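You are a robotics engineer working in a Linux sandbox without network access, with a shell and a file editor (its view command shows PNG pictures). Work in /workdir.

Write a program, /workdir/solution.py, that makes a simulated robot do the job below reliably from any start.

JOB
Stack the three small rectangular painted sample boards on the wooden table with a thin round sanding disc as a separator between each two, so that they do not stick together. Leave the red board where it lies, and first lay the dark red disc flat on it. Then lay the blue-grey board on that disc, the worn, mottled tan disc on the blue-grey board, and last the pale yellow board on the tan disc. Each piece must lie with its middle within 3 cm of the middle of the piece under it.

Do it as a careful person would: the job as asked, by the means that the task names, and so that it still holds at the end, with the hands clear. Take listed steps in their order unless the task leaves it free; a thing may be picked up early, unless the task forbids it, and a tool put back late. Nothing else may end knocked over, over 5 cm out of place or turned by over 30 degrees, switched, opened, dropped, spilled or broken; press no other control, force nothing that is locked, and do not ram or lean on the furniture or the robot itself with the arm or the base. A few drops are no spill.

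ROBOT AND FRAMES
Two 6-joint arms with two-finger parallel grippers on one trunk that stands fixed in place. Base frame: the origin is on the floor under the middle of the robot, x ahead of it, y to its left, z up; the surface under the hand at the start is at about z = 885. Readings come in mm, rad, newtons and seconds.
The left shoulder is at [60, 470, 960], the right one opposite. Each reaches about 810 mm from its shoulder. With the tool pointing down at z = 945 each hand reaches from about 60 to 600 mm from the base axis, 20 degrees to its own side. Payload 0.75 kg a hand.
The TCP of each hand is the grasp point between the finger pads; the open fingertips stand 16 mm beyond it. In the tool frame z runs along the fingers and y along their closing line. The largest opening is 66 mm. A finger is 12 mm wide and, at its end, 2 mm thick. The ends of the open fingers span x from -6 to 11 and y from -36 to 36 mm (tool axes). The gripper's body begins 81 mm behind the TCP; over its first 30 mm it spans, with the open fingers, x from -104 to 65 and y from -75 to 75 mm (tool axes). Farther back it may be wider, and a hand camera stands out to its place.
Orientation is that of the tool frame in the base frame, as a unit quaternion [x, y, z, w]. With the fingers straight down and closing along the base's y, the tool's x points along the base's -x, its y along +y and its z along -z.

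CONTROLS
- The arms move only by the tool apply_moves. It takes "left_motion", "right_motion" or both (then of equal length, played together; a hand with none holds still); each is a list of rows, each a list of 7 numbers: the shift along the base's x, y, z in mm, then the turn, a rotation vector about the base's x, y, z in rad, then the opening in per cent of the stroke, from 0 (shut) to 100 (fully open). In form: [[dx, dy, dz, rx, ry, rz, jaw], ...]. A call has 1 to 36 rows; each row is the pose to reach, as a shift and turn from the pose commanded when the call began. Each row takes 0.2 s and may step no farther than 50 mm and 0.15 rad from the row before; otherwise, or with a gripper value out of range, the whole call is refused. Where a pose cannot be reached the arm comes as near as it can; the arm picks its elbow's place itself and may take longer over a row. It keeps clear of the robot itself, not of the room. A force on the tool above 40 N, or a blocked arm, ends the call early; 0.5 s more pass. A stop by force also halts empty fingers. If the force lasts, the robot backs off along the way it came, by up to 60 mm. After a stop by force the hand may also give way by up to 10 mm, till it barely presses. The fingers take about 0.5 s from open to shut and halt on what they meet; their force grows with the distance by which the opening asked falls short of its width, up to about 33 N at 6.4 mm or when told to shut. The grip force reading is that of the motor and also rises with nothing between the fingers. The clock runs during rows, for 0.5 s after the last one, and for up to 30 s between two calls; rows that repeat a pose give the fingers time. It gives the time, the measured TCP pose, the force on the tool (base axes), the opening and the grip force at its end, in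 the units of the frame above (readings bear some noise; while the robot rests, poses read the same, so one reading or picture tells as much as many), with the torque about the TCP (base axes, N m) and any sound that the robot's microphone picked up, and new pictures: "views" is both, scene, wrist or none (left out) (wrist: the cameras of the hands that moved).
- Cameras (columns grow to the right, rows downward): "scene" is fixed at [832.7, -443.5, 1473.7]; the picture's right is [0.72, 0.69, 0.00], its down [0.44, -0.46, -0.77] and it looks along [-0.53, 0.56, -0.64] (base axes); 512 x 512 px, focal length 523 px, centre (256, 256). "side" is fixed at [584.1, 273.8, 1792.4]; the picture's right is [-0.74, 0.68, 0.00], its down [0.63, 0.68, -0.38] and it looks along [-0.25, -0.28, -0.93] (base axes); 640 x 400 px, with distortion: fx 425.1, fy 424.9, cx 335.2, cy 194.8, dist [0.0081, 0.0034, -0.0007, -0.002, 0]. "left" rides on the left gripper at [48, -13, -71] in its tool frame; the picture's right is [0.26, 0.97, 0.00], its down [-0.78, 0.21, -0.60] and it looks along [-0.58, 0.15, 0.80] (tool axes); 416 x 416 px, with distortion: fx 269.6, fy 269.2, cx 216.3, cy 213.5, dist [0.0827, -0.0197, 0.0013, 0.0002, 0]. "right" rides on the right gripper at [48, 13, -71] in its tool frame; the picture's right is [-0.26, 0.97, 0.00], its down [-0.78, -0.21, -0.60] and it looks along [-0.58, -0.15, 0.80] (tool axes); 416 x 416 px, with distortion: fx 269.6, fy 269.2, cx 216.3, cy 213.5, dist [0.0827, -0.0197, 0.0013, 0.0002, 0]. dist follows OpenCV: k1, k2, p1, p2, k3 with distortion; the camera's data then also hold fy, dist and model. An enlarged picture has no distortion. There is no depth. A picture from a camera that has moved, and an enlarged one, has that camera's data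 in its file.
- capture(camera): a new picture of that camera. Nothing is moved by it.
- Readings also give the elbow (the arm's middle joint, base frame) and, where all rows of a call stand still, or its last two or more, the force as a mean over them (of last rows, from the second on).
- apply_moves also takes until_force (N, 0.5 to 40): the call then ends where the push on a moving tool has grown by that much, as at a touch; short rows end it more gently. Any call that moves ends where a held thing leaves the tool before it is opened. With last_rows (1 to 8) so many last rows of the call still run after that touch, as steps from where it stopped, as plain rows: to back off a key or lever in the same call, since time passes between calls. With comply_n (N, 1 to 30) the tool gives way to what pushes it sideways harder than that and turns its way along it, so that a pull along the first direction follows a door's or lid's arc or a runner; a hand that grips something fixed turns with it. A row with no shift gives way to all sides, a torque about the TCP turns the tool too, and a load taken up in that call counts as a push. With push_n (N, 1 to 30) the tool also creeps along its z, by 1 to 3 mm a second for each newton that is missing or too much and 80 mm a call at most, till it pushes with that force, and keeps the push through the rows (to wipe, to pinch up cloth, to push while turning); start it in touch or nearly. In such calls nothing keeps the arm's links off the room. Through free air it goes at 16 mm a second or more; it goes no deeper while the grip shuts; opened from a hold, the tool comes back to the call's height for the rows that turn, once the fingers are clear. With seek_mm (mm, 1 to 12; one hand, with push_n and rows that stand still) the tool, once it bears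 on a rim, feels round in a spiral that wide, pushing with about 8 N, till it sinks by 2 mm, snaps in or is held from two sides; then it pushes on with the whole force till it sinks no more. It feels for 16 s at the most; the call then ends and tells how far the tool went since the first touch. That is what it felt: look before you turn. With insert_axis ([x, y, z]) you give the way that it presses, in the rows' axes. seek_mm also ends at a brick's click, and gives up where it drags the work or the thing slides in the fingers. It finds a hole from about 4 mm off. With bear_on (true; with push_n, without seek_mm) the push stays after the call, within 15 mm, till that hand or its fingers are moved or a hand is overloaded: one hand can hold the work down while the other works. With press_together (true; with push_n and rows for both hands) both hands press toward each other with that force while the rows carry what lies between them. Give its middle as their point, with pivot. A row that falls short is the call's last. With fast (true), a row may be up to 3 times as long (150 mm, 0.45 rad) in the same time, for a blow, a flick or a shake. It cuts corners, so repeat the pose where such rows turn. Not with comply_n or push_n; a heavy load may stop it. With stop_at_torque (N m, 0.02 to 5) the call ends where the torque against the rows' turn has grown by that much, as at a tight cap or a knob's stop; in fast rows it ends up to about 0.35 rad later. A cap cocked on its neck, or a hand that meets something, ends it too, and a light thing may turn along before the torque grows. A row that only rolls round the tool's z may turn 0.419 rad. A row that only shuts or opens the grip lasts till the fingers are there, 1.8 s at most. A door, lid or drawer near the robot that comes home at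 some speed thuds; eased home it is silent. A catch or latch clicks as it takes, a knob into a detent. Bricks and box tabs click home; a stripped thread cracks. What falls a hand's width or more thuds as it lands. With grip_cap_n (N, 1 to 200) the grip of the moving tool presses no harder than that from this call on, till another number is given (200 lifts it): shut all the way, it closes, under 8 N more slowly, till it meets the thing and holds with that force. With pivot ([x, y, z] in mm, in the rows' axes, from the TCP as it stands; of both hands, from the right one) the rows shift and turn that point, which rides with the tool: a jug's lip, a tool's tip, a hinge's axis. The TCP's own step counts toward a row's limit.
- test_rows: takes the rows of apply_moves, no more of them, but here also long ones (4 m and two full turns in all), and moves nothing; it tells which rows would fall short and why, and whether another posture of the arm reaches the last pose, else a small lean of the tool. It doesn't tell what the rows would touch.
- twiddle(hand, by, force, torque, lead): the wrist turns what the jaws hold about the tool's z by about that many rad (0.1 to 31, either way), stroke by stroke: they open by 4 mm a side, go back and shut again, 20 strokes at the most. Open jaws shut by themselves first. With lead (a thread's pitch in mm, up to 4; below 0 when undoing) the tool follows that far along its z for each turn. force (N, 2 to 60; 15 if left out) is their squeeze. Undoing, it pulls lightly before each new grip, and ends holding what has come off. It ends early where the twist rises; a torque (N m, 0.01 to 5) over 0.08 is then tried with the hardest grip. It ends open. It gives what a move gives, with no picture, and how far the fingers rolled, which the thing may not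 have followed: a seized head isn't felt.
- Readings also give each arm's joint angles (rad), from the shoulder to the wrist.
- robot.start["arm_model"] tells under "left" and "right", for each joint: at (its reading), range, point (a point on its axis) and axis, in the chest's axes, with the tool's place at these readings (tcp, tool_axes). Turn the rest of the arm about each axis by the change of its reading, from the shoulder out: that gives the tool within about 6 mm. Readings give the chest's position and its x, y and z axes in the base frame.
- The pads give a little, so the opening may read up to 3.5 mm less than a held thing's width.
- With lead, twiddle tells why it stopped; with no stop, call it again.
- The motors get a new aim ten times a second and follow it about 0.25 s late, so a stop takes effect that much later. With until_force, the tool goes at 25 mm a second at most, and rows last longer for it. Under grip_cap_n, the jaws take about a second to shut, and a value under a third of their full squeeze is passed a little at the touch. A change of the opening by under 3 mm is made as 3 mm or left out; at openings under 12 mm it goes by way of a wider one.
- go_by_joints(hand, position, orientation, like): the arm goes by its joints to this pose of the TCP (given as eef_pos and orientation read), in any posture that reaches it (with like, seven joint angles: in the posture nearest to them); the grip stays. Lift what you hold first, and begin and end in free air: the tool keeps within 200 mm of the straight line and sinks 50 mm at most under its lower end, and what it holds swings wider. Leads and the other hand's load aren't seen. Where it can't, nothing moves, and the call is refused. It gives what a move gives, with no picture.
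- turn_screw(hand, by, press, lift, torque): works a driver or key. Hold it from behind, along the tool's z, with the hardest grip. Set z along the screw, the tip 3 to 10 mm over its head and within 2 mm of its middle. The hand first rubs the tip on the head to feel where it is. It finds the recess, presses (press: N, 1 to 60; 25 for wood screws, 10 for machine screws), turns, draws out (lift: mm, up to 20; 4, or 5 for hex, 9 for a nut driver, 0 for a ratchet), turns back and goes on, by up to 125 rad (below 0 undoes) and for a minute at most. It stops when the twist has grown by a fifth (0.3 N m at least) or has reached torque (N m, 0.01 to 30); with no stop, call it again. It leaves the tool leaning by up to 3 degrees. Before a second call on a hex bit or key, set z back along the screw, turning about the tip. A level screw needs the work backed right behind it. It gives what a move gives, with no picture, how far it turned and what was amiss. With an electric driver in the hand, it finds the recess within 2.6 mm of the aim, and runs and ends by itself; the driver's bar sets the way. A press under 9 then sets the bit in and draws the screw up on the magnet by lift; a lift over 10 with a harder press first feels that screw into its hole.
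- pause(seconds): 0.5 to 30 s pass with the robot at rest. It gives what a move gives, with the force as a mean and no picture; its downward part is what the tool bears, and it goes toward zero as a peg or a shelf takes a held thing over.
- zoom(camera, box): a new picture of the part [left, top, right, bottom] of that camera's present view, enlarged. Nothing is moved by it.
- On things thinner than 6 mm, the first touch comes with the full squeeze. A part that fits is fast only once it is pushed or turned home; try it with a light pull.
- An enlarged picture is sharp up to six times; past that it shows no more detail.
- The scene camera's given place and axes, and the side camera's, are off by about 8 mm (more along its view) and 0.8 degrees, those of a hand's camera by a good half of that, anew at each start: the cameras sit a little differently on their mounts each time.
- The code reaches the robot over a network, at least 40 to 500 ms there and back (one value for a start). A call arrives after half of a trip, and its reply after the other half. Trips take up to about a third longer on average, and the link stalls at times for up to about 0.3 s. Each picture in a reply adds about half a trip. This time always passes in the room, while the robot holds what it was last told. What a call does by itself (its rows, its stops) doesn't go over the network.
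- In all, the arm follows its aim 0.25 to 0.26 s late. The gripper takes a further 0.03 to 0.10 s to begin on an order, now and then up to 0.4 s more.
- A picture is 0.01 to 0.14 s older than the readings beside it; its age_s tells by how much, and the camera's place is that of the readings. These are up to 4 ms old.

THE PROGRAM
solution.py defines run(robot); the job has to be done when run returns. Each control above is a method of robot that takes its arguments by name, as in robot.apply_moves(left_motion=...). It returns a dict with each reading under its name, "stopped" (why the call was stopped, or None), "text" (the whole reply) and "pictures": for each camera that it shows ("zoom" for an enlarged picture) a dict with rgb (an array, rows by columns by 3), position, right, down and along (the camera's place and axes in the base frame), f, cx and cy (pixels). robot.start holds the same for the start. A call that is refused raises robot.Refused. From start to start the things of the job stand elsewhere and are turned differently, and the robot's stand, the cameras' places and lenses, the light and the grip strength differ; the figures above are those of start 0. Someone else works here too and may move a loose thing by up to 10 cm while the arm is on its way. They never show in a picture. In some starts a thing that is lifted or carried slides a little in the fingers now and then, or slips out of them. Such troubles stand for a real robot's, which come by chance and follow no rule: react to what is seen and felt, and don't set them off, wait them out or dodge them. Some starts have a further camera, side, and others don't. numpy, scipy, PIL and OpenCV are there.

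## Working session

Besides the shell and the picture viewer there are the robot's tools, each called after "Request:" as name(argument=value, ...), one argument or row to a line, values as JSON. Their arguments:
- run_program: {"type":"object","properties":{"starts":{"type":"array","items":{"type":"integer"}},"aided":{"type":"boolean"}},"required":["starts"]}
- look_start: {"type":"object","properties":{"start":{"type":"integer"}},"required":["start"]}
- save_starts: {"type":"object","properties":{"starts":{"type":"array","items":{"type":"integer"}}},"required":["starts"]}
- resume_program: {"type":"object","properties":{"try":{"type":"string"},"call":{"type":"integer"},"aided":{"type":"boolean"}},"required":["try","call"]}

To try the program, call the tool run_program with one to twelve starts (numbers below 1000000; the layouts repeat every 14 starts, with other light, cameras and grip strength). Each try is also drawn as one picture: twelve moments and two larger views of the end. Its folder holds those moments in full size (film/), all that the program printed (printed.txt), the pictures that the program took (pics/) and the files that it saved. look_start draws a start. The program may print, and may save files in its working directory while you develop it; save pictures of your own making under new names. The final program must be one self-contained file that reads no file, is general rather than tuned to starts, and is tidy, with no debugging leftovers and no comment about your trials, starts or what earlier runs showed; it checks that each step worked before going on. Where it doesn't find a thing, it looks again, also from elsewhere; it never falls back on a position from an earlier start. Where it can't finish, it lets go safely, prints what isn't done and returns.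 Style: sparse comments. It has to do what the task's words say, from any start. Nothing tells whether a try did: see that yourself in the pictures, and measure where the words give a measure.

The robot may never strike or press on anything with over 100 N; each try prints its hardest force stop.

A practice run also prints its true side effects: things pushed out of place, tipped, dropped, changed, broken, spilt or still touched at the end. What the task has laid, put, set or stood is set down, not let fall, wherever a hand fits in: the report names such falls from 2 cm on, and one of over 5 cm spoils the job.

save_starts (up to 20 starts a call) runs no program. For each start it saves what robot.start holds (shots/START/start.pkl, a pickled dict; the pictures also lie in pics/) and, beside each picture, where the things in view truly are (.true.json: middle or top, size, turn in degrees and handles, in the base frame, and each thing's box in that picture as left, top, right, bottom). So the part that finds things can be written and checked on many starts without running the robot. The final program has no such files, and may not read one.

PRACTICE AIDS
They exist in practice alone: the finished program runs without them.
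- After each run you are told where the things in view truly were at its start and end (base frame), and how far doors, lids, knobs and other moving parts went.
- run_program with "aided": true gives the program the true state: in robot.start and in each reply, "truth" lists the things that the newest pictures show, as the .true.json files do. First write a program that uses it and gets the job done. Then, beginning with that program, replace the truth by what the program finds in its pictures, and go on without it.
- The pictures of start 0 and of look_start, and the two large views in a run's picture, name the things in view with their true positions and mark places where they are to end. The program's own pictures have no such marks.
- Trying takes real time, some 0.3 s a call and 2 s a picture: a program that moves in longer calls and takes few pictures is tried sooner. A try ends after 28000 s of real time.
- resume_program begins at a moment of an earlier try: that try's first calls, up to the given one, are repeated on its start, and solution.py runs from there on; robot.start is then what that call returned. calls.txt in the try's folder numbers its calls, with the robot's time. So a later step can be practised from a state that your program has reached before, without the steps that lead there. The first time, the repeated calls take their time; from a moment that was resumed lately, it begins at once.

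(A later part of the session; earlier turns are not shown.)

```bash
cd /workdir && cat src/a_vision.py
```

```text
"""Stacks three sample boards with a sanding disc between each two.

Every piece is wider than the jaws. It is slid part way over the table's front
edge, taken by its faces, carried low and lowered on to the stack on one finger.
"""
from collections import namedtuple

import cv2
import numpy as np
from scipy.optimize import least_squares
from scipy.spatial.transform import Rotation as Rot

TABLE = 885.0
UP = np.array([0.0, 0.0, 1.0])

# tone: log(R/G), log(B/G) and log brightness, less those of the wood
Piece = namedtuple("Piece", "name round length width thick tone weight")
RED_BOARD = Piece("red board", False, 125, 85, 6, (0.39, 0.21, -0.30), (1.0, 0.6, 0.3))
RED_DISC = Piece("dark red disc", True, 128, 128, 2, (0.35, 0.24, -0.38), (1.0, 0.6, 0.3))
BLUE_BOARD = Piece("blue-grey board", False, 125, 85, 6, (-0.39, 0.64, -0.25), (0.7, 0.6, 0.35))
TAN_DISC = Piece("tan disc", True, 128, 128, 2, (-0.02, 0.24, 0.0), (0.8, 1.3, 0.5))
YELLOW_BOARD = Piece("pale yellow board", False, 125, 85, 6, (-0.17, 0.05, 0.17), (1.8, 0.5, 0.5))
ORDER = (RED_BOARD, RED_DISC, BLUE_BOARD, TAN_DISC, YELLOW_BOARD)

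# p: middle of the top face; R: x along the length, z out of the face
Pose = namedtuple("Pose", "p R")


def unit(v):
    v = np.asarray(v, float)
    return v / np.maximum(np.linalg.norm(v, axis=-1, keepdims=True), 1e-9)


def flat(angle):
    return np.array([np.cos(angle), np.sin(angle), 0.0])


def gap(a, b):
    return float(np.hypot(a[0] - b[0], a[1] - b[1]))


def sample(image, uv):
    shape = uv.shape[:-1]
    grid = np.clip(uv - 0.5, -9, 9999).reshape(shape[0], -1, 2).astype(np.float32)
    out = cv2.remap(image, grid, None, cv2.INTER_LINEAR, borderMode=cv2.BORDER_REPLICATE)
    return out.reshape(shape + image.shape[2:])


class View:
    """A picture with its camera."""

    def __init__(self, picture):
        self.pos = np.array(picture["position"], float)
        self.axes = Rot.from_matrix([picture[k] for k in ("right", "down", "along")]).as_matrix()
        self.focal = np.array([picture["f"], picture.get("fy") or picture["f"]], float)
        self.centre = np.array([picture["cx"], picture["cy"]], float)
        self.dist = picture.get("dist")
        self.rgb = cv2.GaussianBlur(np.asarray(picture["rgb"], np.float32), (0, 0), 0.8)
        self.size = np.array(self.rgb.shape[1::-1])
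        log = np.log(cv2.GaussianBlur(self.rgb, (0, 0), 0.7) + 6)
        self.tone = np.dstack([log[..., 0] - log[..., 1], log[..., 2] - log[..., 1], log.mean(-1)])
        self.wood = None

    def project(self, points):
        local = (np.asarray(points, float) - self.pos) @ self.axes.T
        xy = local[..., :2] / np.maximum(local[..., 2:], 1.0)
        if self.dist is not None:
            k1, k2, p1, p2, k3 = self.dist
            x, y = xy[..., 0], xy[..., 1]
            r = np.minimum(x * x + y * y, 2.0)
            gain = 1 + r * (k1 + r * (k2 + r * k3))
            xy = np.stack([x * gain + 2 * p1 * x * y + p2 * (r + 2 * x * x),
                           y * gain + p1 * (r + 2 * y * y) + 2 * p2 * x * y], -1)
        return self.centre + self.focal * xy

    def shows(self, uv, margin=2):
        return np.all((uv > margin) & (uv < self.size - margin), axis=-1)

    def find_wood(self):
        x, y = np.meshgrid(np.arange(320, 760, 6.0), np.arange(-340, 420, 6.0))
        uv = self.project(np.dstack([x, y, np.full_like(x, TABLE)]))
        tone = sample(self.tone, uv)[self.shows(uv)]
        warm = tone[(tone[:, 1] < -0.25) & (tone[:, 0] < 0.6) & (tone[:, 2] > 3.9)]
        self.wood = np.median(warm if len(warm) > 40 else self.tone.reshape(-1, 3), axis=0)

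    def unlike(self, piece, tone=None):
        """Per pixel, 0 for the piece's colour up to 1 for any other."""
        tone = self.wood + piece.tone if tone is None else tone
        far = np.linalg.norm((self.tone - tone) * piece.weight, axis=-1)
        return (far ** 2 / (far ** 2 + 0.17 ** 2)).astype(np.float32)

    def not_table(self):
        grey = np.clip((self.tone[..., 1] - self.wood[1] - 0.10) / 0.2, 0, 1)
        dark = np.clip((self.wood[2] - self.tone[..., 2] - 0.35) / 0.5, 0, 1)
        return np.maximum(grey, dark).astype(np.float32)


def polyline(corners, step):
    """Points along the corners, and the way that the line runs at each."""
    points, ways = [], []
    for a, b in zip(corners[:-1], corners[1:]):
        n = max(2, int(np.linalg.norm(b - a) / step))
        points.append(a + np.outer((np.arange(n) + 0.5) / n, b - a))
        ways.append(np.tile(unit(b - a), (n, 1)))
    return np.vstack(points), np.vstack(ways)


def outline(piece, pose):
    """Points on the rim of the top face, the tangents there and the outward normals."""
    if piece.round:
        a = np.linspace(0, 2 * np.pi, 96, endpoint=False)
        points = np.column_stack([np.cos(a), np.sin(a), 0 * a]) * piece.length / 2
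        ways = np.cross(UP, unit(points))
    else:
        signs = np.array([[1, 1, 0], [-1, 1, 0], [-1, -1, 0], [1, -1, 0], [1, 1, 0]])
        points, ways = polyline(signs * [piece.length / 2, piece.width / 2, 0], 4.3)
    return pose.p + pose.R.apply(points), pose.R.apply(ways), pose.R.apply(np.cross(ways, UP))


def shifted(x, pivot, points):
    return pivot + x[:3] + Rot.from_rotvec(x[3:]).apply(points - pivot)


def find_edges(view, uv, normal, unlike, reach):
    """Offsets along the normals to the nearest strong edge, and their strengths."""
    t = np.arange(-reach - 2, reach + 2.01, 0.5)
    line = uv[:, None] + t[None, :, None] * normal[:, None]
    if reach > 3:
        profile = sample(unlike, line)
        slope = profile[:, 8:] - profile[:, :-8]
    else:
        profile = sample(view.rgb, line)
        slope = np.linalg.norm(profile[:, 6:-2] - profile[:, 2:-6], axis=-1) / 40
    t = t[4:-4]
    best = np.argmax(slope * np.exp(-0.5 * (t / reach) ** 2), axis=1)
    rows = np.arange(len(uv))
    k = np.clip(best, 1, len(t) - 2)
    a, b, c = slope[rows, k - 1], slope[rows, k], slope[rows, k + 1]
    offset = t[k] + 0.25 * np.clip((c - a) / np.maximum(2 * b - a - c, 1e-6), -2, 2)
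    seen = view.shows(uv + offset[:, None] * normal) & view.shows(uv)
    return offset, np.clip(b / 0.3, 0, 1) * seen


def fit(view, contours, pivot, spread, reaches, start=None):
    """Moves the contours, as one body, on to their edges in the picture.

    A contour is (points, tangents, normals, unlike). spread is the expected size of the
    shift (mm) and the turn about pivot (rad). Gives that move and each contour's support.
    """
    spread = np.maximum(np.asarray(spread, float), 1e-6)
    x = np.zeros(6) if start is None else np.array(start, float)
    points, ways, outs = (np.vstack([c[i] for c in contours]) for i in range(3))
    ends = np.cumsum([0] + [len(c[0]) for c in contours])
    parts = [slice(a, b) for a, b in zip(ends[:-1], ends[1:])]

    def place(x):
        uv, ahead, beside = (view.project(shifted(x, pivot, points + d)) for d in (0, ways, outs))
        normal = unit((ahead - uv)[:, ::-1] * [1, -1])
        return uv, normal * np.sign(np.sum(normal * (beside - uv), axis=1))[:, None]

    for reach in reaches:
        uv, normal = place(x)
        found = [find_edges(view, uv[s], normal[s], c[3], reach) for s, c in zip(parts, contours)]
        offset, strength = (np.concatenate(v) for v in zip(*found))
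        steps = np.diag([0.1] * 3 + [0.001] * 3)
        slope = np.column_stack([np.sum((view.project(shifted(x + d, pivot, points)) - uv) * normal, axis=1)
                                 / d.sum() for d in steps]) * spread
        noise, change = 0.8 + 0.3 * reach, np.zeros(6)
        for tolerance in (1.0, 0.6, 0.35, 0.25, 0.25):
            w = strength / (1 + ((offset - slope @ change) / (tolerance * reach)) ** 2) ** 2 / noise ** 2
            change = np.linalg.solve(slope.T @ (slope * w[:, None]) + np.eye(6),
                                     slope.T @ (w * offset) - x / spread)
        x = x + change * spread

    uv, normal = place(x)
    support = []
    for s, c in zip(parts, contours):
        offset, strength = find_edges(view, uv[s], normal[s], c[3], 3)
        rise = sample(c[3], uv[s] + 3 * normal[s]) - sample(c[3], uv[s] - 3 * normal[s])
        support.append(float(np.mean((np.abs(offset) < 1.5) * (strength > 0.4) * (rise > 0.06))))
    return x, support


def moved(pose, x, pivot):
    return Pose(shifted(x, pivot, pose.p), Rot.from_rotvec(x[3:]) * pose.R)


def face_tone(view, piece, pose):
    points = outline(piece, pose)[0]
    uv = view.project(np.vstack([pose.p + k * (points - pose.p) for k in (0.3, 0.5, 0.7)]))
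    tone = sample(view.tone, uv)[view.shows(uv)]
    return np.median(tone, axis=0) if len(tone) else view.wood + piece.tone


def settle(view, piece, pose, spread, reach):
    """Refines a piece's pose; gives it with the share of its rim that was seen."""
    contour = outline(piece, pose) + (view.unlike(piece),)
    x, _ = fit(view, [contour], pose.p, spread, (reach, reach, max(4, reach / 2)))
    contour = contour[:3] + (view.unlike(piece, face_tone(view, piece, moved(pose, x, pose.p))),)
    x, support = fit(view, [contour], pose.p, spread, (max(4, reach / 3), 4, 2.5, 2), x)
    return moved(pose, x, pose.p), support[0]


def candidates(view, piece, z, near=None, radius=None):
    """The likeliest places of a piece that lies flat with its top at z."""
    cell = 2.5
    low, high = np.array([150.0, -540.0]), np.array([880.0, 640.0])
    if near is not None:
        low, high = near[:2] - radius - 85, near[:2] + radius + 85
    x, y = np.meshgrid(*(np.arange(a, b, cell) for a, b in zip(low, high)), indexing="ij")
    uv = view.project(np.dstack([x, y, np.full_like(x, z)]))
    seen = view.shows(uv).astype(np.float32)
    unlike = cv2.GaussianBlur(sample(view.unlike(piece), uv), (0, 0), 1.0)
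    grad = np.stack(np.gradient(unlike)) * seen
    grad = (grad / np.sqrt((grad ** 2).sum(0) + 0.04 ** 2)).astype(np.float32)
    foreign = unlike * seen + 0.5 * (1 - seen)
    best, yaws = np.full(x.shape, -9.0), np.zeros(x.shape)
    for yaw in [0.0] if piece.round else np.radians(np.arange(0, 180, 6)):
        points, _, outs = outline(piece, Pose(np.zeros(3), Rot.from_rotvec(yaw * UP)))
        kernels = np.zeros((3, 65, 65), np.float32)
        for scale, k, value in ((1, 0, outs[:, 0]), (1, 1, outs[:, 1]), (0.8, 2, 0.5), (0.4, 2, 0.5)):
            i, j = np.round(points[:, :2].T * scale / cell).astype(int) + 32
            np.add.at(kernels[k], (i, j), value / len(points))
        rim_x, rim_y, face = (cv2.filter2D(image, -1, kernel, borderType=cv2.BORDER_REPLICATE)
                              for image, kernel in zip((*grad, foreign), kernels))
        score = rim_x + rim_y - 0.5 * face
        yaws[score > best] = yaw
        best = np.maximum(best, score)
    if near is not None:
        best[np.hypot(x - near[0], y - near[1]) > radius] = -9
    for _ in range(3):
        k = np.unravel_index(np.argmax(best), best.shape)
        if best[k] < 0.05:
            return
        yield Pose(np.array([x[k], y[k], z]), Rot.from_rotvec(yaws[k] * UP)), best[k]
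        best[np.hypot(x - x[k], y - y[k]) < 30] = -9


def find_table_edge(view):
    """The front edge as x = a + b * y, or None."""
    x, y = np.meshgrid(np.arange(190, 420, 0.5), np.arange(-330, 400, 5.0))
    uv = view.project(np.dstack([x, y, np.full_like(x, TABLE)]))
    off = sample(view.not_table(), uv)
    seen = view.shows(uv)
    step = (off[:, :-12] - off[:, 12:]) * (seen[:, :-12] & seen[:, 12:])
    at, y = x[0, 6:-6], y[:, 0]
    best = (0, 0, 0)
    for b in np.arange(-0.12, 0.121, 0.005):
        votes = np.mean([np.interp(at + b * v, at, row, 0, 0) for v, row in zip(y, step)], axis=0)
        best = max(best, (votes.max(), at[votes.argmax()], b))
    if best[0] < 0.12:
        return None
    contour = edge_line(best[1:], -330, 400) + (view.not_table(),)
    pivot = np.array([best[1], 0, TABLE])
    move, _ = fit(view, [contour], pivot, (10, 0, 0, 0, 0, 0.05), (4, 2.5, 2))
    return best[1] + move[0], best[2] - move[5]


def edge_line(edge, y0, y1):
    points, ways = polyline(np.array([[edge[0] + edge[1] * y, y, TABLE] for y in (y0, y1)]), 6.0)
    return points, ways, np.cross(UP, ways)


def finger_outline(opening):
    """The outline of both fingertips as a hand's camera sees them, in tool axes."""
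    parts = []
    for side in (-1, 1):
        y = opening / 2
        for ends, out in (([[14.3, y + 9.6, -8], [8.5, y + 2, 16]], (1, 0, 0)),
                          ([[8.5, y, 16], [-1.3, y, 16]], (0, -side, 0)),
                          ([[-1.3, y, 16], [-7.8, y + 1.2, -8]], (0, -side, 0))):
            points, ways = polyline(np.array(ends) * [1, side, 1], 1.2)
            parts.append((points, ways, np.tile(out, (len(points), 1))))
    return tuple(np.vstack(v) for v in zip(*parts))
```

```bash
cd /workdir && cat src/b_arm.py
```

```text
JOINTS = [0, 1, 3, 4, 5, 6]
STROKE = 66.0
TIP = 16.0


class Trouble(Exception):
    """A step did not work."""


def grip_frame(side, tilt, heading):
    """Fingers along heading and tilted down by tilt, one above the other."""
    along = flat(heading) * np.cos(tilt) - UP * np.sin(tilt)
    closing = side * (flat(heading) * np.sin(tilt) + UP * np.cos(tilt))
    return Rot.from_matrix(np.column_stack([np.cross(closing, along), closing, along]))


class Hand:
    """One arm. Its poses are readings plus the error that its camera last showed."""

    def __init__(self, robot, name):
        self.robot, self.name = robot, name
        self.side = 1 if name == "left" else -1
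        start = robot.start
        model = start["arm_model"][name]
        origin, chest = np.array(start["chest position"]), np.array(start["chest axes"])
        self.at = np.array(model["at"])[JOINTS]
        self.limits = np.array(model["range"])[JOINTS]
        self.joint_points = origin + np.array(model["point"])[JOINTS] @ chest
        self.joint_axes = unit(np.array(model["axis"])[JOINTS] @ chest)
        self.tool = Pose(origin + np.array(model["tcp"]) @ chest,
                         Rot.from_matrix((np.array(model["tool_axes"]) @ chest).T))
        self.lead = np.zeros(6)
        self.jaw = 100.0
        self.empty = (0.0, 23.0)
        self.forget_error()
        self.read(start)
        camera = View(start["pictures"][name])
        self.mount = (self.R.inv().apply(camera.pos - self.p), camera.axes @ self.R.as_matrix())
        self.mount_known = False

    def forget_error(self):
        self.error = Pose(np.zeros(3), Rot.identity())

    def read(self, reply):
        self.reading = Pose(np.array(reply[self.name + "_eef_pos"], float),
                            Rot.from_quat(reply[self.name + "_orientation"]))
        self.q = np.array(reply[self.name + "_joint angles"], float)[JOINTS]
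        self.width = reply[self.name + "_width"]
        self.squeeze = reply[self.name + "_finger_force"]
        self.force = np.array(reply[self.name + "_wrist_force"], float)

    @property
    def p(self):
        return self.reading.p + self.error.p

    @property
    def R(self):
        return self.error.R * self.reading.R

    def forward(self, q):
        turn, shift, axes, points = np.eye(3), np.zeros(3), [], []
        for axis, point, angle in zip(self.joint_axes, self.joint_points, q - self.at):
            axes.append(turn @ axis)
            points.append(turn @ point + shift)
            step = cv2.Rodrigues(axes[-1] * angle)[0]
            turn, shift = step @ turn, step @ (shift - points[-1]) + points[-1]
        p = turn @ self.tool.p + shift
        jacobian = np.vstack([np.cross(axes, p - np.array(points)).T, 200 * np.array(axes).T])
        return Pose(p, Rot.from_matrix(turn) * self.tool.R), jacobian

    def inverse(self, goal, q):
        for _ in range(40):
            pose, jacobian = self.forward(q)
            miss = np.r_[goal.p - pose.p, 200 * (goal.R * pose.R.inv()).as_rotvec()]
            if np.linalg.norm(miss) < 0.1:
                break
            step = np.linalg.solve(jacobian.T @ jacobian + 25 * np.eye(6), jacobian.T @ miss)
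            q = q + step / max(1, np.abs(step).max() / 0.3)
        return q, np.linalg.norm(miss)

    def reaches(self, p, R):
        """Whether the pose lies well clear of joint limits, a straight elbow and a straight wrist."""
        q, miss = self.inverse(Pose(p, R), np.array([1.1, 0.3, 1.7, -0.7, 1.2, 0.0]))
        inside = np.all((q > self.limits[:, 0] + 0.12) & (q < self.limits[:, 1] - 0.12))
        return miss < 1 and inside and q[2] > 0.6 and q[4] > 0.35

    def rows(self, way, step, turn):
        """Rows through the waypoints (p, R, jaw). Each joint's aim leads it by its friction lag."""
        here = Pose(self.p, self.R)
        model = self.forward(self.q)[0]
        origin = self.forward(self.q + self.lead)[0]
        p0, R0, q, lead = here.p, here.R, self.q, self.lead
        to_reading = self.error.R.inv()
        for p1, R1, jaw in way:
            spin = (R1 * R0.inv()).as_rotvec()
            n = int(max(1, np.ceil(np.linalg.norm(p1 - p0) / step), np.ceil(np.linalg.norm(spin) / turn)))
            for share in np.arange(1, n + 1) / n:
                p, R = p0 + share * (p1 - p0), Rot.from_rotvec(share * spin) * R0
                goal = Pose(model.p + p - here.p, to_reading * R * self.reading.R.inv() * model.R)
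                q_next, miss = self.inverse(goal, q)
                if miss > 5:
                    raise Trouble(f"the {self.name} hand cannot reach {np.round(p)}")
                radius = gap(goal.p, self.joint_points[0])
                lag = np.array([3.5, 6 + 0.027 * radius, 7, 4, 3, 4]) / 1000
                lead, q = np.clip(lead + 6 * (q_next - q), -lag, lag), q_next
                aim = self.forward(q + lead)[0]
                yield [*(aim.p - origin.p), *(aim.R * origin.R.inv()).as_rotvec(), jaw], lead
            p0, R0 = p1, R1

    def play(self, rows, **options):
        motion = [[float(v) for v in row] for row in rows]
        reply = self.robot.apply_moves(**{self.name + "_motion": motion}, views="none", **options)
        self.read(reply)
        self.jaw = motion[-1][6]
        if reply["stopped"]:
            self.lead = np.zeros(6)
            raise Trouble(f"the {self.name} hand was stopped: {reply['stopped']}")

    def follow(self, way, step=24.0, turn=0.08, **options):
        plan = list(self.rows(way, step, turn))
        base = np.zeros(7)
        for first in range(0, len(plan), 36):
            part = plan[first:first + 36]
            back = Rot.from_rotvec(base[3:6]).inv()
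            self.lead = part[-1][1]
            self.play([[*(row[:3] - base[:3]), *(Rot.from_rotvec(row[3:6]) * back).as_rotvec(), row[6]]
                       for row, _ in part], **options)
            base = np.array(part[-1][0])

    def go(self, p, R=None, jaw=None, step=24.0, within=None):
        R, jaw = self.R if R is None else R, self.jaw if jaw is None else jaw
        self.follow([(p, R, jaw)], step)
        for _ in range(3 if within else 0):
            if np.linalg.norm(p - self.p) < within and (R * self.R.inv()).magnitude() < 0.025:
                break
            self.follow([(p, R, jaw)], 8.0)

    def set_jaw(self, *openings):
        self.play([[0, 0, 0, 0, 0, 0, jaw] for jaw in openings])

    def holds(self):
        return self.width > self.empty[0] + 0.35 or self.squeeze > 1.2 * self.empty[1]

    def view(self, picture=None):
        """The hand camera's picture, placed by the hand's pose."""
        if picture is None:
            picture = self.robot.capture(camera=self.name)["pictures"][self.name]
        view = View(picture)
        self.place_camera(view)
        view.find_wood()
        if not self.mount_known and self.width > 60:
            view.pos, view.axes = self.mount
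            light = np.clip((view.tone[..., 2] - view.wood[2] + 1.2) / 0.6, 0, 1).astype(np.float32)
            x, support = fit(view, [finger_outline(self.width) + (light,)], view.pos,
                             (4, 4, 4, 0.005, 0.005, 0.005), (35, 25, 12, 6, 3, 2))
            if support[0] > 0.8:
                self.mount = (view.pos - x[:3], view.axes @ Rot.from_rotvec(x[3:]).as_matrix())
                self.mount_known = True
            self.place_camera(view)
        return view

    def place_camera(self, view):
        view.pos = self.p + self.R.apply(self.mount[0])
        view.axes = self.mount[1] @ self.R.as_matrix().T

    def correct(self, x):
        """Takes in a fit by which the world seemed moved by x about the TCP."""
        back = Rot.from_rotvec(x[3:]).inv()
        self.error = Pose(self.error.p - back.apply(x[:3]), back * self.error.R)


def fit_widely(view, things, others, pivot, spread):
    """Fits pieces and other contours, as one body, from several first guesses."""
    contours = [outline(piece, pose) + (view.unlike(piece),) for piece, pose in things] + others
    shares = np.array([1.0] * len(things) + [0.5] * len(others))
    tries = []
    for start in [np.zeros(3)] + [k * 1.2 * spread[0] * axis for axis in view.axes[:2] for k in (-1, 1)]:
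        x, _ = fit(view, contours, pivot, spread, (40, 28, 16, 8), np.r_[start, 0, 0, 0])
        tuned = [outline(piece, pose) + (view.unlike(piece, face_tone(view, piece, moved(pose, x, pivot))),)
                 for piece, pose in things]
        x, support = fit(view, tuned + others, pivot, spread, (12, 7, 4, 2.5, 2), x)
        tries.append((shares @ support - 0.01 * np.sum((x / spread) ** 2), x, support))
    return max(tries, key=lambda t: t[0])[1:]
```

```bash
cd /workdir && cat src/c_job.py && cat dev/dbg.py dev/build.sh dev/lib.py dev/sheet.py
```

```text
OVERHANG = 39.0
DEPTH = 27.0
PRESS_TILT, PICK_TILT, LAY_TILT, LEAVE_TILT = np.radians([65, 27, 30, 45])


def chord(piece, pose, direction):
    """From the middle to the rim along a direction."""
    if piece.round:
        return piece.length / 2
    d = np.abs(unit(pose.R.inv().apply(direction)[:2])) + 1e-6
    return min(piece.length / 2 / d[0], piece.width / 2 / d[1])


def extent(piece, pose, direction):
    return float(((outline(piece, pose)[0] - pose.p) @ direction).max())


def outside(piece, pose, points):
    """How far points lie outside a flat piece (below 0: inside), seen from above."""
    local = ((points - pose.p) @ pose.R.as_matrix())[..., :2]
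    if piece.round:
        return np.linalg.norm(local, axis=-1) - piece.length / 2
    d = np.abs(local) - [piece.length / 2, piece.width / 2]
    return np.linalg.norm(np.maximum(d, 0), axis=-1) + np.minimum(d.max(-1), 0)


def on_lower_finger(hand, point, depth, tilt, heading, jaw):
    """The waypoint that puts the lower finger's face, depth behind its tip, at a point."""
    R = grip_frame(hand.side, tilt, heading)
    half = jaw / 100 * STROKE / 2 + 0.05 * depth
    return point - R.apply([3.6, -hand.side * half, TIP - depth]), R, jaw


class Job:
    def __init__(self, robot):
        self.robot = robot
        self.hands = [Hand(robot, "left"), Hand(robot, "right")]
        self.scene_shift = np.zeros(3)
        self.scene = None
        self.edge = None
        self.poses = {}
        self.stacked = 1

    # Seeing

    def overview(self):
        view = View(self.robot.capture(camera="scene")["pictures"]["scene"])
        view.pos += self.scene_shift
        view.find_wood()
        self.scene = view
        return view

    def close_up(self, *points, margin=115.0):
        scene = self.scene
        uv = scene.project(np.array(points))
        half = margin * scene.focal[0] / ((points[0] - scene.pos) @ scene.axes[2])
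        size = min(np.ptp(uv, axis=0).max() + 2 * half, scene.size.min())
        corner = np.clip((uv.min(0) + uv.max(0) - size) / 2, 0, scene.size - size)
        box = [int(v) for v in (*corner, *(corner + size))]
        view = View(self.robot.zoom(camera="scene", box=box)["pictures"]["zoom"])
        view.pos += self.scene_shift
        view.wood = scene.wood
        return view

    def level(self, count):
        """The height of the top of so many pieces in the stack."""
        return TABLE + sum(piece.thick for piece in ORDER[:count])

    def find(self, view, piece, z=None, near=None, radius=None):
        z = TABLE + piece.thick if z is None else z
        for guess, score in candidates(view, piece, z, near, radius):
            if score < 0.4:
                break
            scale = view.focal[0] / np.linalg.norm(guess.p - view.pos)
            pose, support = settle(view, piece, guess, (6, 6, 0, 0, 0, 0.08), max(5, 6 * scale))
            if score > 0.62 or support > 0.5:
                return pose
        return None

    def survey(self):
        view = self.overview()
        for piece in ORDER[self.stacked:] if self.poses else ORDER:
            pose = self.find(view, piece)
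            if pose is None:
                raise Trouble(f"the {piece.name} is not in sight")
            self.poses[piece] = pose
        return view

    def calibrate(self):
        """Brings the fixed camera's idea of the table into line with the sizes and the hands."""
        views = [hand.view(self.robot.start["pictures"][hand.name]) for hand in self.hands]
        pivots = [hand.p for hand in self.hands]
        for hand in self.hands:
            self.park(hand)
        self.survey()
        view = self.close_up(*(pose.p for pose in self.poses.values()), margin=80)
        free = [settle(view, piece, pose, (15, 15, 15, 0, 0, 0.05), 6)[0] for piece, pose in self.poses.items()]
        self.scene_shift += [0, 0, np.median([pose.p[2] - loose.p[2]
                                              for pose, loose in zip(self.poses.values(), free)])]
        self.scene.pos += self.scene_shift
        view.pos += self.scene_shift
        self.poses = {piece: self.find(view, piece, near=pose.p, radius=40) or pose
                      for piece, pose in self.poses.items()}
        shifts = []
        for view, pivot in zip(views, pivots):
            things = [(piece, pose) for piece, pose in self.poses.items()
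                      if view.shows(view.project(pose.p), 30)]
            if things:
                x, support = fit_widely(view, things, [], pivot, (18, 18, 5, 0.04, 0.04, 0.04))
                log("start fit", x[:3], np.degrees(x[3:]), support)
                if sum(support) > 1.0:
                    shifts.append(x[:3] * [1, 1, 0])
        if shifts:
            self.scene_shift += np.mean(shifts, axis=0)
        self.poses = {}
        self.edge = find_table_edge(self.survey())
        log("shift", self.scene_shift, "edge", self.edge, poses=self.poses)

    def inside_edge(self, point):
        return point[0] - self.edge[0] - self.edge[1] * point[1]

    # Moving

    def park(self, hand):
        hand.forget_error()
        spot = np.array([215.0, 250.0 * hand.side, 1040.0])
        hand.follow([(np.array([*hand.p[:2], max(hand.p[2], 975)]), hand.R, 100),
                     (spot, grip_frame(hand.side, PRESS_TILT, 0), 100)], turn=0.1)

    def pick_heading(self, piece, pose):
        normal = -np.arctan(self.edge[1])
        if piece.round:
            return normal
        x = pose.R.apply([1, 0, 0])
        skew = (np.arctan2(x[1], x[0]) - normal + np.pi / 4) % (np.pi / 2) - np.pi / 4
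        return normal + np.clip(skew, -0.25, 0.25)

    def rest_inside(self, piece, pose):
        """How far inside the edge the middle stays when the piece overhangs."""
        return max(21.0, chord(piece, pose, flat(self.pick_heading(piece, pose))) - OVERHANG)

    def slide_route(self, hand, piece):
        pose = self.poses[piece]
        rim = outline(piece, pose)[0][::2] - pose.p
        others = [(other, where) for other, where in self.poses.items() if other != piece]

        def cost(route):
            path = polyline(np.array([pose.p] + route), 12.0)[0]
            length = np.cumsum(np.linalg.norm(np.diff(path, axis=0, prepend=[pose.p]), axis=1))
            squeeze = 0.0
            for other, where in others:
                now = outside(other, where, pose.p + rim).min()
                room = outside(other, where, path[:, None] + rim).min(axis=1)
                squeeze += np.maximum(np.minimum(20, now + 0.2 * length - 2) - room, 0).sum()
            return length[-1] + 0.35 * abs(hand.side * route[-1][1] - 190) + 12 * squeeze, squeeze

        inside = self.rest_inside(piece, pose)
        goals = [np.array([self.edge[0] + self.edge[1] * y + inside, y, pose.p[2]])
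                 for y in hand.side * np.arange(0.0, 301, 15)]
        routes = [[goal] for goal in goals]
        best = min(routes, key=cost)
        if cost(best)[1] > 3:
            vias = [pose.p + r * flat(a) for r in (45, 90, 150) for a in np.arange(0, 6.28, np.pi / 6)]
            routes += [[via, goal] for via in vias for goal in goals[::2]
                       if self.inside_edge(via) > 40 and -260 < via[1] < 360]
            best = min(routes, key=cost)
        return best

    def press_frame(self, hand, points):
        for tilt, heading in ((65, 0), (58, -15), (52, -25), (48, -10), (75, 15)):
            R = grip_frame(hand.side, np.radians(tilt), hand.side * np.radians(heading))
            if all(hand.reaches(point - R.apply([0, 0, TIP]), R) for point in points):
                return R
        raise Trouble(f"the {hand.name} hand cannot reach {np.round(points[0])}")

    def press(self, hand):
        hand.follow([(hand.p - 9 * UP, hand.R, 0)], 5.0)
        for _ in range(10):
            z = hand.p[2]
            hand.follow([(hand.p - 5 * UP, hand.R, 0)], 5.0)
            log("press", hand.p, hand.force)
            if z - hand.p[2] < 1.5:
                return
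        raise Trouble("the fingertips found nothing to press on")

    def slide(self, hand, piece):
        """Presses the shut fingertips on the piece and draws it over the front edge."""
        pose = self.poses[piece]
        route = self.slide_route(hand, piece)
        spot = pose.p + 6 * flat(0)
        R = self.press_frame(hand, [spot] + route)
        tcp = spot - R.apply([3.6, 0, TIP])
        hand.forget_error()
        hand.follow([(tcp + 70 * UP, R, 100), (tcp + 45 * UP, R, 100)])
        hand.set_jaw(0, 0)
        hand.empty = (hand.width, hand.squeeze)
        hand.go(tcp + 22 * UP, R, within=4)
        now = self.find(self.close_up(pose.p), piece, near=pose.p, radius=25)
        log("hover", hand.p - tcp, "route", route, poses={piece: now})
        if now is None or gap(now.p, pose.p) > 10:
            raise Trouble(f"the {piece.name} has moved")
        self.press(hand)
        hold = now.p - hand.p
        route[-1] = route[-1] + 14 * flat(0)
        for point in route:
            while gap(point, hand.p + hold) > 8:
                way = (point - hold - hand.p) * [1, 1, 0]
                hand.follow([(hand.p + way * min(1, 110 / np.linalg.norm(way)), hand.R, 0)], 14.0, push_n=5)
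                log("drag", hand.p, hand.force)
        now = self.find(self.close_up(hand.p + hold), piece, near=hand.p + hold, radius=30)
        log("dragged", hand.p + hold, poses={piece: now})
        if now is None:
            raise Trouble(f"the {piece.name} did not follow the fingertips")
        rest = self.inside_edge(now.p) - self.rest_inside(piece, now)
        hand.follow([(hand.p - (rest - 4) * flat(0), hand.R, 0)], 6.0)
        log("drag", hand.p, hand.force)
        hand.follow([(hand.p + 12 * UP, hand.R, 0), (hand.p + 55 * UP, hand.R, 0)], 12.0)
        self.poses[piece] = now._replace(p=now.p - rest * flat(0))

    def pick(self, hand, piece):
        """Lifts the overhang on the lower finger, pivoting on the far end, and shuts the jaws."""
        pose = self.poses[piece]
        heading = self.pick_heading(piece, pose)
        ahead = flat(heading)

        def rim(pose):
            return pose.p - chord(piece, pose, ahead) * ahead - piece.thick * UP

        hand.error = Pose(np.array([-3.0, 0, -7]), Rot.from_rotvec(0.05 * np.cross(UP, ahead)))
        p, R, _ = on_lower_finger(hand, rim(pose) - 42 * ahead + 36 * UP, DEPTH, PICK_TILT, heading, 100)
        hand.follow([(p + 30 * UP, R, 100), (p, R, 100)])
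        pose = self.find(self.close_up(pose.p), piece, near=pose.p, radius=30)
        log("at edge", pose and self.inside_edge(pose.p), poses={piece: pose})
        if pose is None:
            raise Trouble(f"the {piece.name} is not at the edge")
        self.poses[piece] = pose
        view = hand.view()
        line = edge_line(self.edge, pose.p[1] - 220, pose.p[1] + 220)
        clear = (outside(piece, pose, line[0]) > 6) & view.shows(view.project(line[0]), -40)
        x, support = fit_widely(view, [(piece, pose)], [tuple(v[clear] for v in line) + (view.not_table(),)],
                                hand.p, (10, 10, 10, 0.05, 0.05, 0.05))
        hand.correct(x)
        log("wrist", hand.error.p, np.degrees(hand.error.R.as_rotvec()), support)
        if support[0] < 0.45:
            raise Trouble(f"the {hand.name} camera does not show the {piece.name}")
        near = rim(pose)
        overhang = -self.inside_edge(near)
        depth = min(DEPTH, (overhang - 9) / np.cos(PICK_TILT))
        if depth < 12:
            raise Trouble(f"the {piece.name} does not overhang enough")

        def under(offset):
            return on_lower_finger(hand, near + offset, depth, PICK_TILT, heading, 100)

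        hand.go(*under(-32 * ahead - 2 * UP), step=14, within=3)
        hand.go(*under(-11 * UP), step=8, within=2)
        log("under", hand.p - under(-11 * UP)[0])
        span = chord(piece, pose, ahead) + extent(piece, pose, ahead)
        R = grip_frame(hand.side, PICK_TILT, heading)
        along, normal = R.apply([0, 0, 1]), R.apply([0, hand.side, 0])
        held = near + span * (ahead - along) + 5 * UP + piece.thick / 2 * normal
        closed = held - R.apply([3.6, 0, TIP - depth])
        hand.follow([under(12 * UP), (closed, R, 100)], 7.0)
        log("lifted", hand.p - closed, truth=piece)
        hand.set_jaw(85, 70, 55, 40, 25, 0, 0)
        log("shut", hand.width, hand.squeeze, hand.empty, truth=piece)
        if not hand.holds():
            raise Trouble(f"the jaws missed the {piece.name}")
        tipped = Rot.from_rotvec(PICK_TILT * np.cross(UP, ahead)) * pose.R
        middle = held + chord(piece, pose, ahead) * along + piece.thick / 2 * normal
        return Pose(R.inv().apply(middle - closed), R.inv() * tipped)

    def see_held(self, hand, piece, grip, view, spread):
        guess = Pose(hand.p + hand.R.apply(grip.p), hand.R * grip.R)
        x, support = fit_widely(view, [(piece, guess)], [], guess.p, spread)
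        pose = moved(guess, x, guess.p)
        log("held", x[:3], np.degrees(x[3:]), support, poses={piece: pose})
        return pose if support[0] > 0.45 else None

    def lay(self, hand, piece, grip):
        """Sets the far end on the stack, opens, and lowers the near end on the lower finger."""
        top = self.level(self.stacked)
        below = ORDER[self.stacked - 1]
        hand.follow([(hand.p + (top - TABLE + 14) * UP + 8 * flat(0), hand.R, 0),
                     (hand.p + (top - TABLE + 20) * UP + 35 * flat(0), hand.R, 0)], 12.0)
        view = self.close_up(hand.p + hand.R.apply(grip.p))
        pose = self.see_held(hand, piece, grip, view, (8, 8, 8, 0.06, 0.06, 0.06))
        if pose is None or not hand.holds():
            raise Trouble(f"the {piece.name} is not in the hand")
        grip = Pose(hand.R.inv().apply(pose.p - hand.p), hand.R.inv() * pose.R)
        target = self.poses[below].p

        def carry_pose(heading, height):
            R = grip_frame(hand.side, LAY_TILT, heading)
            rim = outline(piece, Pose(R.apply(grip.p), R * grip.R))[0]
            reach = extent(piece, Pose(grip.p, grip.R), np.array([0, 0, 1.0]))
            far = target + reach * flat(heading)
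            middle = far - reach * np.cos(LAY_TILT) * flat(heading)
            p = middle - R.apply(grip.p)
            p[2] = top + height + piece.thick - rim[:, 2].min()
            return p, R, far

        for heading in -hand.side * np.radians([0, 12, 24, 36, 48]):
            leave = on_lower_finger(hand, target - 62 * flat(heading) + 25 * UP, DEPTH, LEAVE_TILT, heading, 70)
            if hand.reaches(*carry_pose(heading, 20)[:2]) and hand.reaches(*leave[:2]):
                break
        p, R, far = carry_pose(heading, 24)
        hand.go(p, R, step=18, within=4)
        pose = self.see_held(hand, piece, grip, self.close_up(target + 25 * UP), (6, 6, 6, 0.04, 0.04, 0.04))
        if pose is not None:
            hand.error = hand.error._replace(p=hand.error.p + pose.p - hand.p - hand.R.apply(grip.p))
            grip = grip._replace(R=hand.R.inv() * pose.R)
        p, R, far = carry_pose(heading, 3)
        hand.go(p, R, step=7, within=3)
        log("down", hand.p - p, truth=piece)
        half = chord(piece, grip, np.array([0, 0, 1.0]))
        depth = float(np.clip(TIP - grip.p[2] + half, 8, 45))
        span = half + extent(piece, grip, np.array([0, 0, 1.0]))
        hand.set_jaw(22, 34, 46, 58, 70)
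        log("opened", "depth", depth, truth=piece)
        ahead = flat(heading)
        last = np.arcsin((9 + depth * np.sin(LEAVE_TILT)) / span)
        way = [on_lower_finger(hand, far + span * (np.sin(angle) * UP - np.cos(angle) * ahead),
                               depth, tilt, heading, 70)
               for angle, tilt in zip(np.linspace(LAY_TILT - 0.18, last, 4), np.linspace(LAY_TILT, LEAVE_TILT, 4))]
        hand.follow(way[1:], 6.0, 0.04)
        p, R, _ = way[-1]
        log("low", hand.p - p, truth=piece)
        for back in (12, 24, depth + 14):
            hand.follow([(p - back * ahead, R, 70)], 4.0)
            log("back", hand.p - p, hand.force, truth=piece)
        hand.follow([(p - (depth + 28) * ahead + 14 * UP, R, 70), (p - (depth + 35) * ahead + 60 * UP, R, 70)], 14.0)

    def work(self):
        self.calibrate()
        for piece in ORDER[1:]:
            hand = self.hands[0 if self.poses[piece].p[1] > 40 else 1]
            self.slide(hand, piece)
            self.lay(hand, piece, self.pick(hand, piece))
            self.park(hand)
            target = self.poses[ORDER[self.stacked - 1]].p
            self.stacked += 1
            pose = self.find(self.close_up(target), piece, self.level(self.stacked), target, 50)
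            log("laid", pose and pose.p - target, poses={piece: pose})
            self.poses[piece] = pose


def run(robot):
    Job(robot).work()


# ---- development tail
_R = {}
_NAMES = dict(zip(ORDER, ['brick', 'new', 'slate', 'used', 'straw']))
np.set_printoptions(precision=1, suppress=True, linewidth=220)
def _true(piece):
    for t in _R.get('truth') or []:
        if t['name'].startswith(_NAMES[piece]): return t
def _fmt(a):
    if isinstance(a, float): return f'{a:.2f}'
    if isinstance(a, (list, tuple)): return '(' + ' '.join(_fmt(v) for v in a) + ')'
    return str(a)
def log(*a, poses=None, truth=None):
    out = f"[{_R['n']} {_R.get('clock', 0):.0f}s] " + ' '.join(_fmt(v) for v in a)
    if truth is not None and _R.get('aided'):
        _R['robot'].capture(camera='scene'); t = _true(truth)
        out += f" TRUE {t and (t['centre'], t['yaw'], t['tilt'])}"
    for piece, pose in (poses or {}).items():
        t = _true(piece)
        if pose is None: out += f' {_NAMES[piece]}=None'; continue
        c = pose.p - pose.R.apply([0, 0, piece.thick / 2]); tilt = np.degrees(np.arccos(min(1, pose.R.apply(UP)[2])))
        out += f" {_NAMES[piece]}={c}" + (f" tilt {tilt:.0f}" if tilt > .5 else '') + (f" err{c - t['centre']} y{t['yaw']:.0f} t{t['tilt']}" if t else '')
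    print(out)
class _Spy:
    def __init__(s, r): s._r = r; s.start = r.start; s.Refused = r.Refused
    def __getattr__(s, k):
        f = getattr(s._r, k)
        def g(**kw):
            _R['n'] += 1
            o = f(**kw)
            if o.get('truth') is not None: _R['truth'] = o['truth']
            if 'clock' in o: _R['clock'] = o['clock']
            if o.get('stopped'): print('STOPPED', o['stopped'])
            for line in o['text'].split('\n'):
                if 'reach' in line or 'sound' in line or 'thud' in line: print('NOTE', _R['n'], line)
            return o
        return g
_run = run
def run(robot):
    _R.update(n=0, robot=_Spy(robot), aided='truth' in robot.start, truth=robot.start.get('truth'))
    _run(_R['robot'])
#!/bin/bash
cd /workdir
cat src/a_vision.py src/b_arm.py src/c_job.py dev/dbg.py > solution.py
python3 -c "import runpy; runpy.run_path('solution.py')"
import pickle,json,glob,numpy as np,cv2
def load(s): return pickle.load(open(f'/workdir/shots/{s}/start.pkl','rb'))
def truth(s):
    T={}
    for f in glob.glob(f'/workdir/shots/{s}/pics/*.true.json'):
        for t in json.load(open(f))['things']: T[t['name']]=t
    return T
def project(p,P):
    P=np.asarray(P,float); d=P-np.asarray(p['position'])
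    z=d@np.asarray(p['along']); x=d@np.asarray(p['right'])/z; y=d@np.asarray(p['down'])/z
    if p.get('dist') is not None:
        k1,k2,p1,p2,k3=p['dist']; r=x*x+y*y; g=1+k1*r+k2*r*r+k3*r**3
        x,y=x*g+2*p1*x*y+p2*(r+2*x*x),y*g+p1*(r+2*y*y)+2*p2*x*y
    return np.stack([p['cx']+p['f']*x,p['cy']+p.get('fy',p['f'])*y],-1)
def top(p,z,x0=0,x1=800,y0=-600,y1=600,s=2.0):
    X,Y=np.meshgrid(np.arange(x0,x1,s),np.arange(y0,y1,s),indexing='ij')
    uv=project(p,np.stack([X,Y,np.full_like(X,z,dtype=float)],-1)).astype(np.float32)
    return cv2.remap(p['rgb'],uv[...,0]-.5,uv[...,1]-.5,cv2.INTER_LINEAR)
import sys,glob,cv2,numpy as np,os
# usage: sheet.py run_prefix [pattern ...] -> view/a.png
run=sorted(glob.glob(f'/workdir/runs/{sys.argv[1]}*'))[-1] if sys.argv[1]!='last' else sorted(glob.glob('/workdir/runs/*'))[-1]
size=int(os.environ.get('S',384)); cols=int(os.environ.get('C',4))
fs=[]
for pat in sys.argv[2:]: fs+=sorted(glob.glob(f'{run}/{pat}' if '/' in pat else f'{run}/pics/{pat}.png'))
ims=[]
for f in fs:
    im=cv2.imread(f); k=size/max(im.shape[:2]); im=cv2.resize(im,None,fx=k,fy=k,interpolation=cv2.INTER_AREA)
    im=(255*(im/255.)**0.75).astype(np.uint8)
    im=np.pad(im,((0,size-im.shape[0]),(0,size-im.shape[1]),(0,0))); cv2.putText(im,os.path.basename(f)[:-4],(4,14),0,.5,(0,255,0),1); ims.append(im)
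while len(ims)%cols: ims.append(np.zeros_like(ims[0]))
cv2.imwrite('/workdir/view/a.png',np.vstack([np.hstack(ims[i:i+cols]) for i in range(0,len(ims),cols)]))
```

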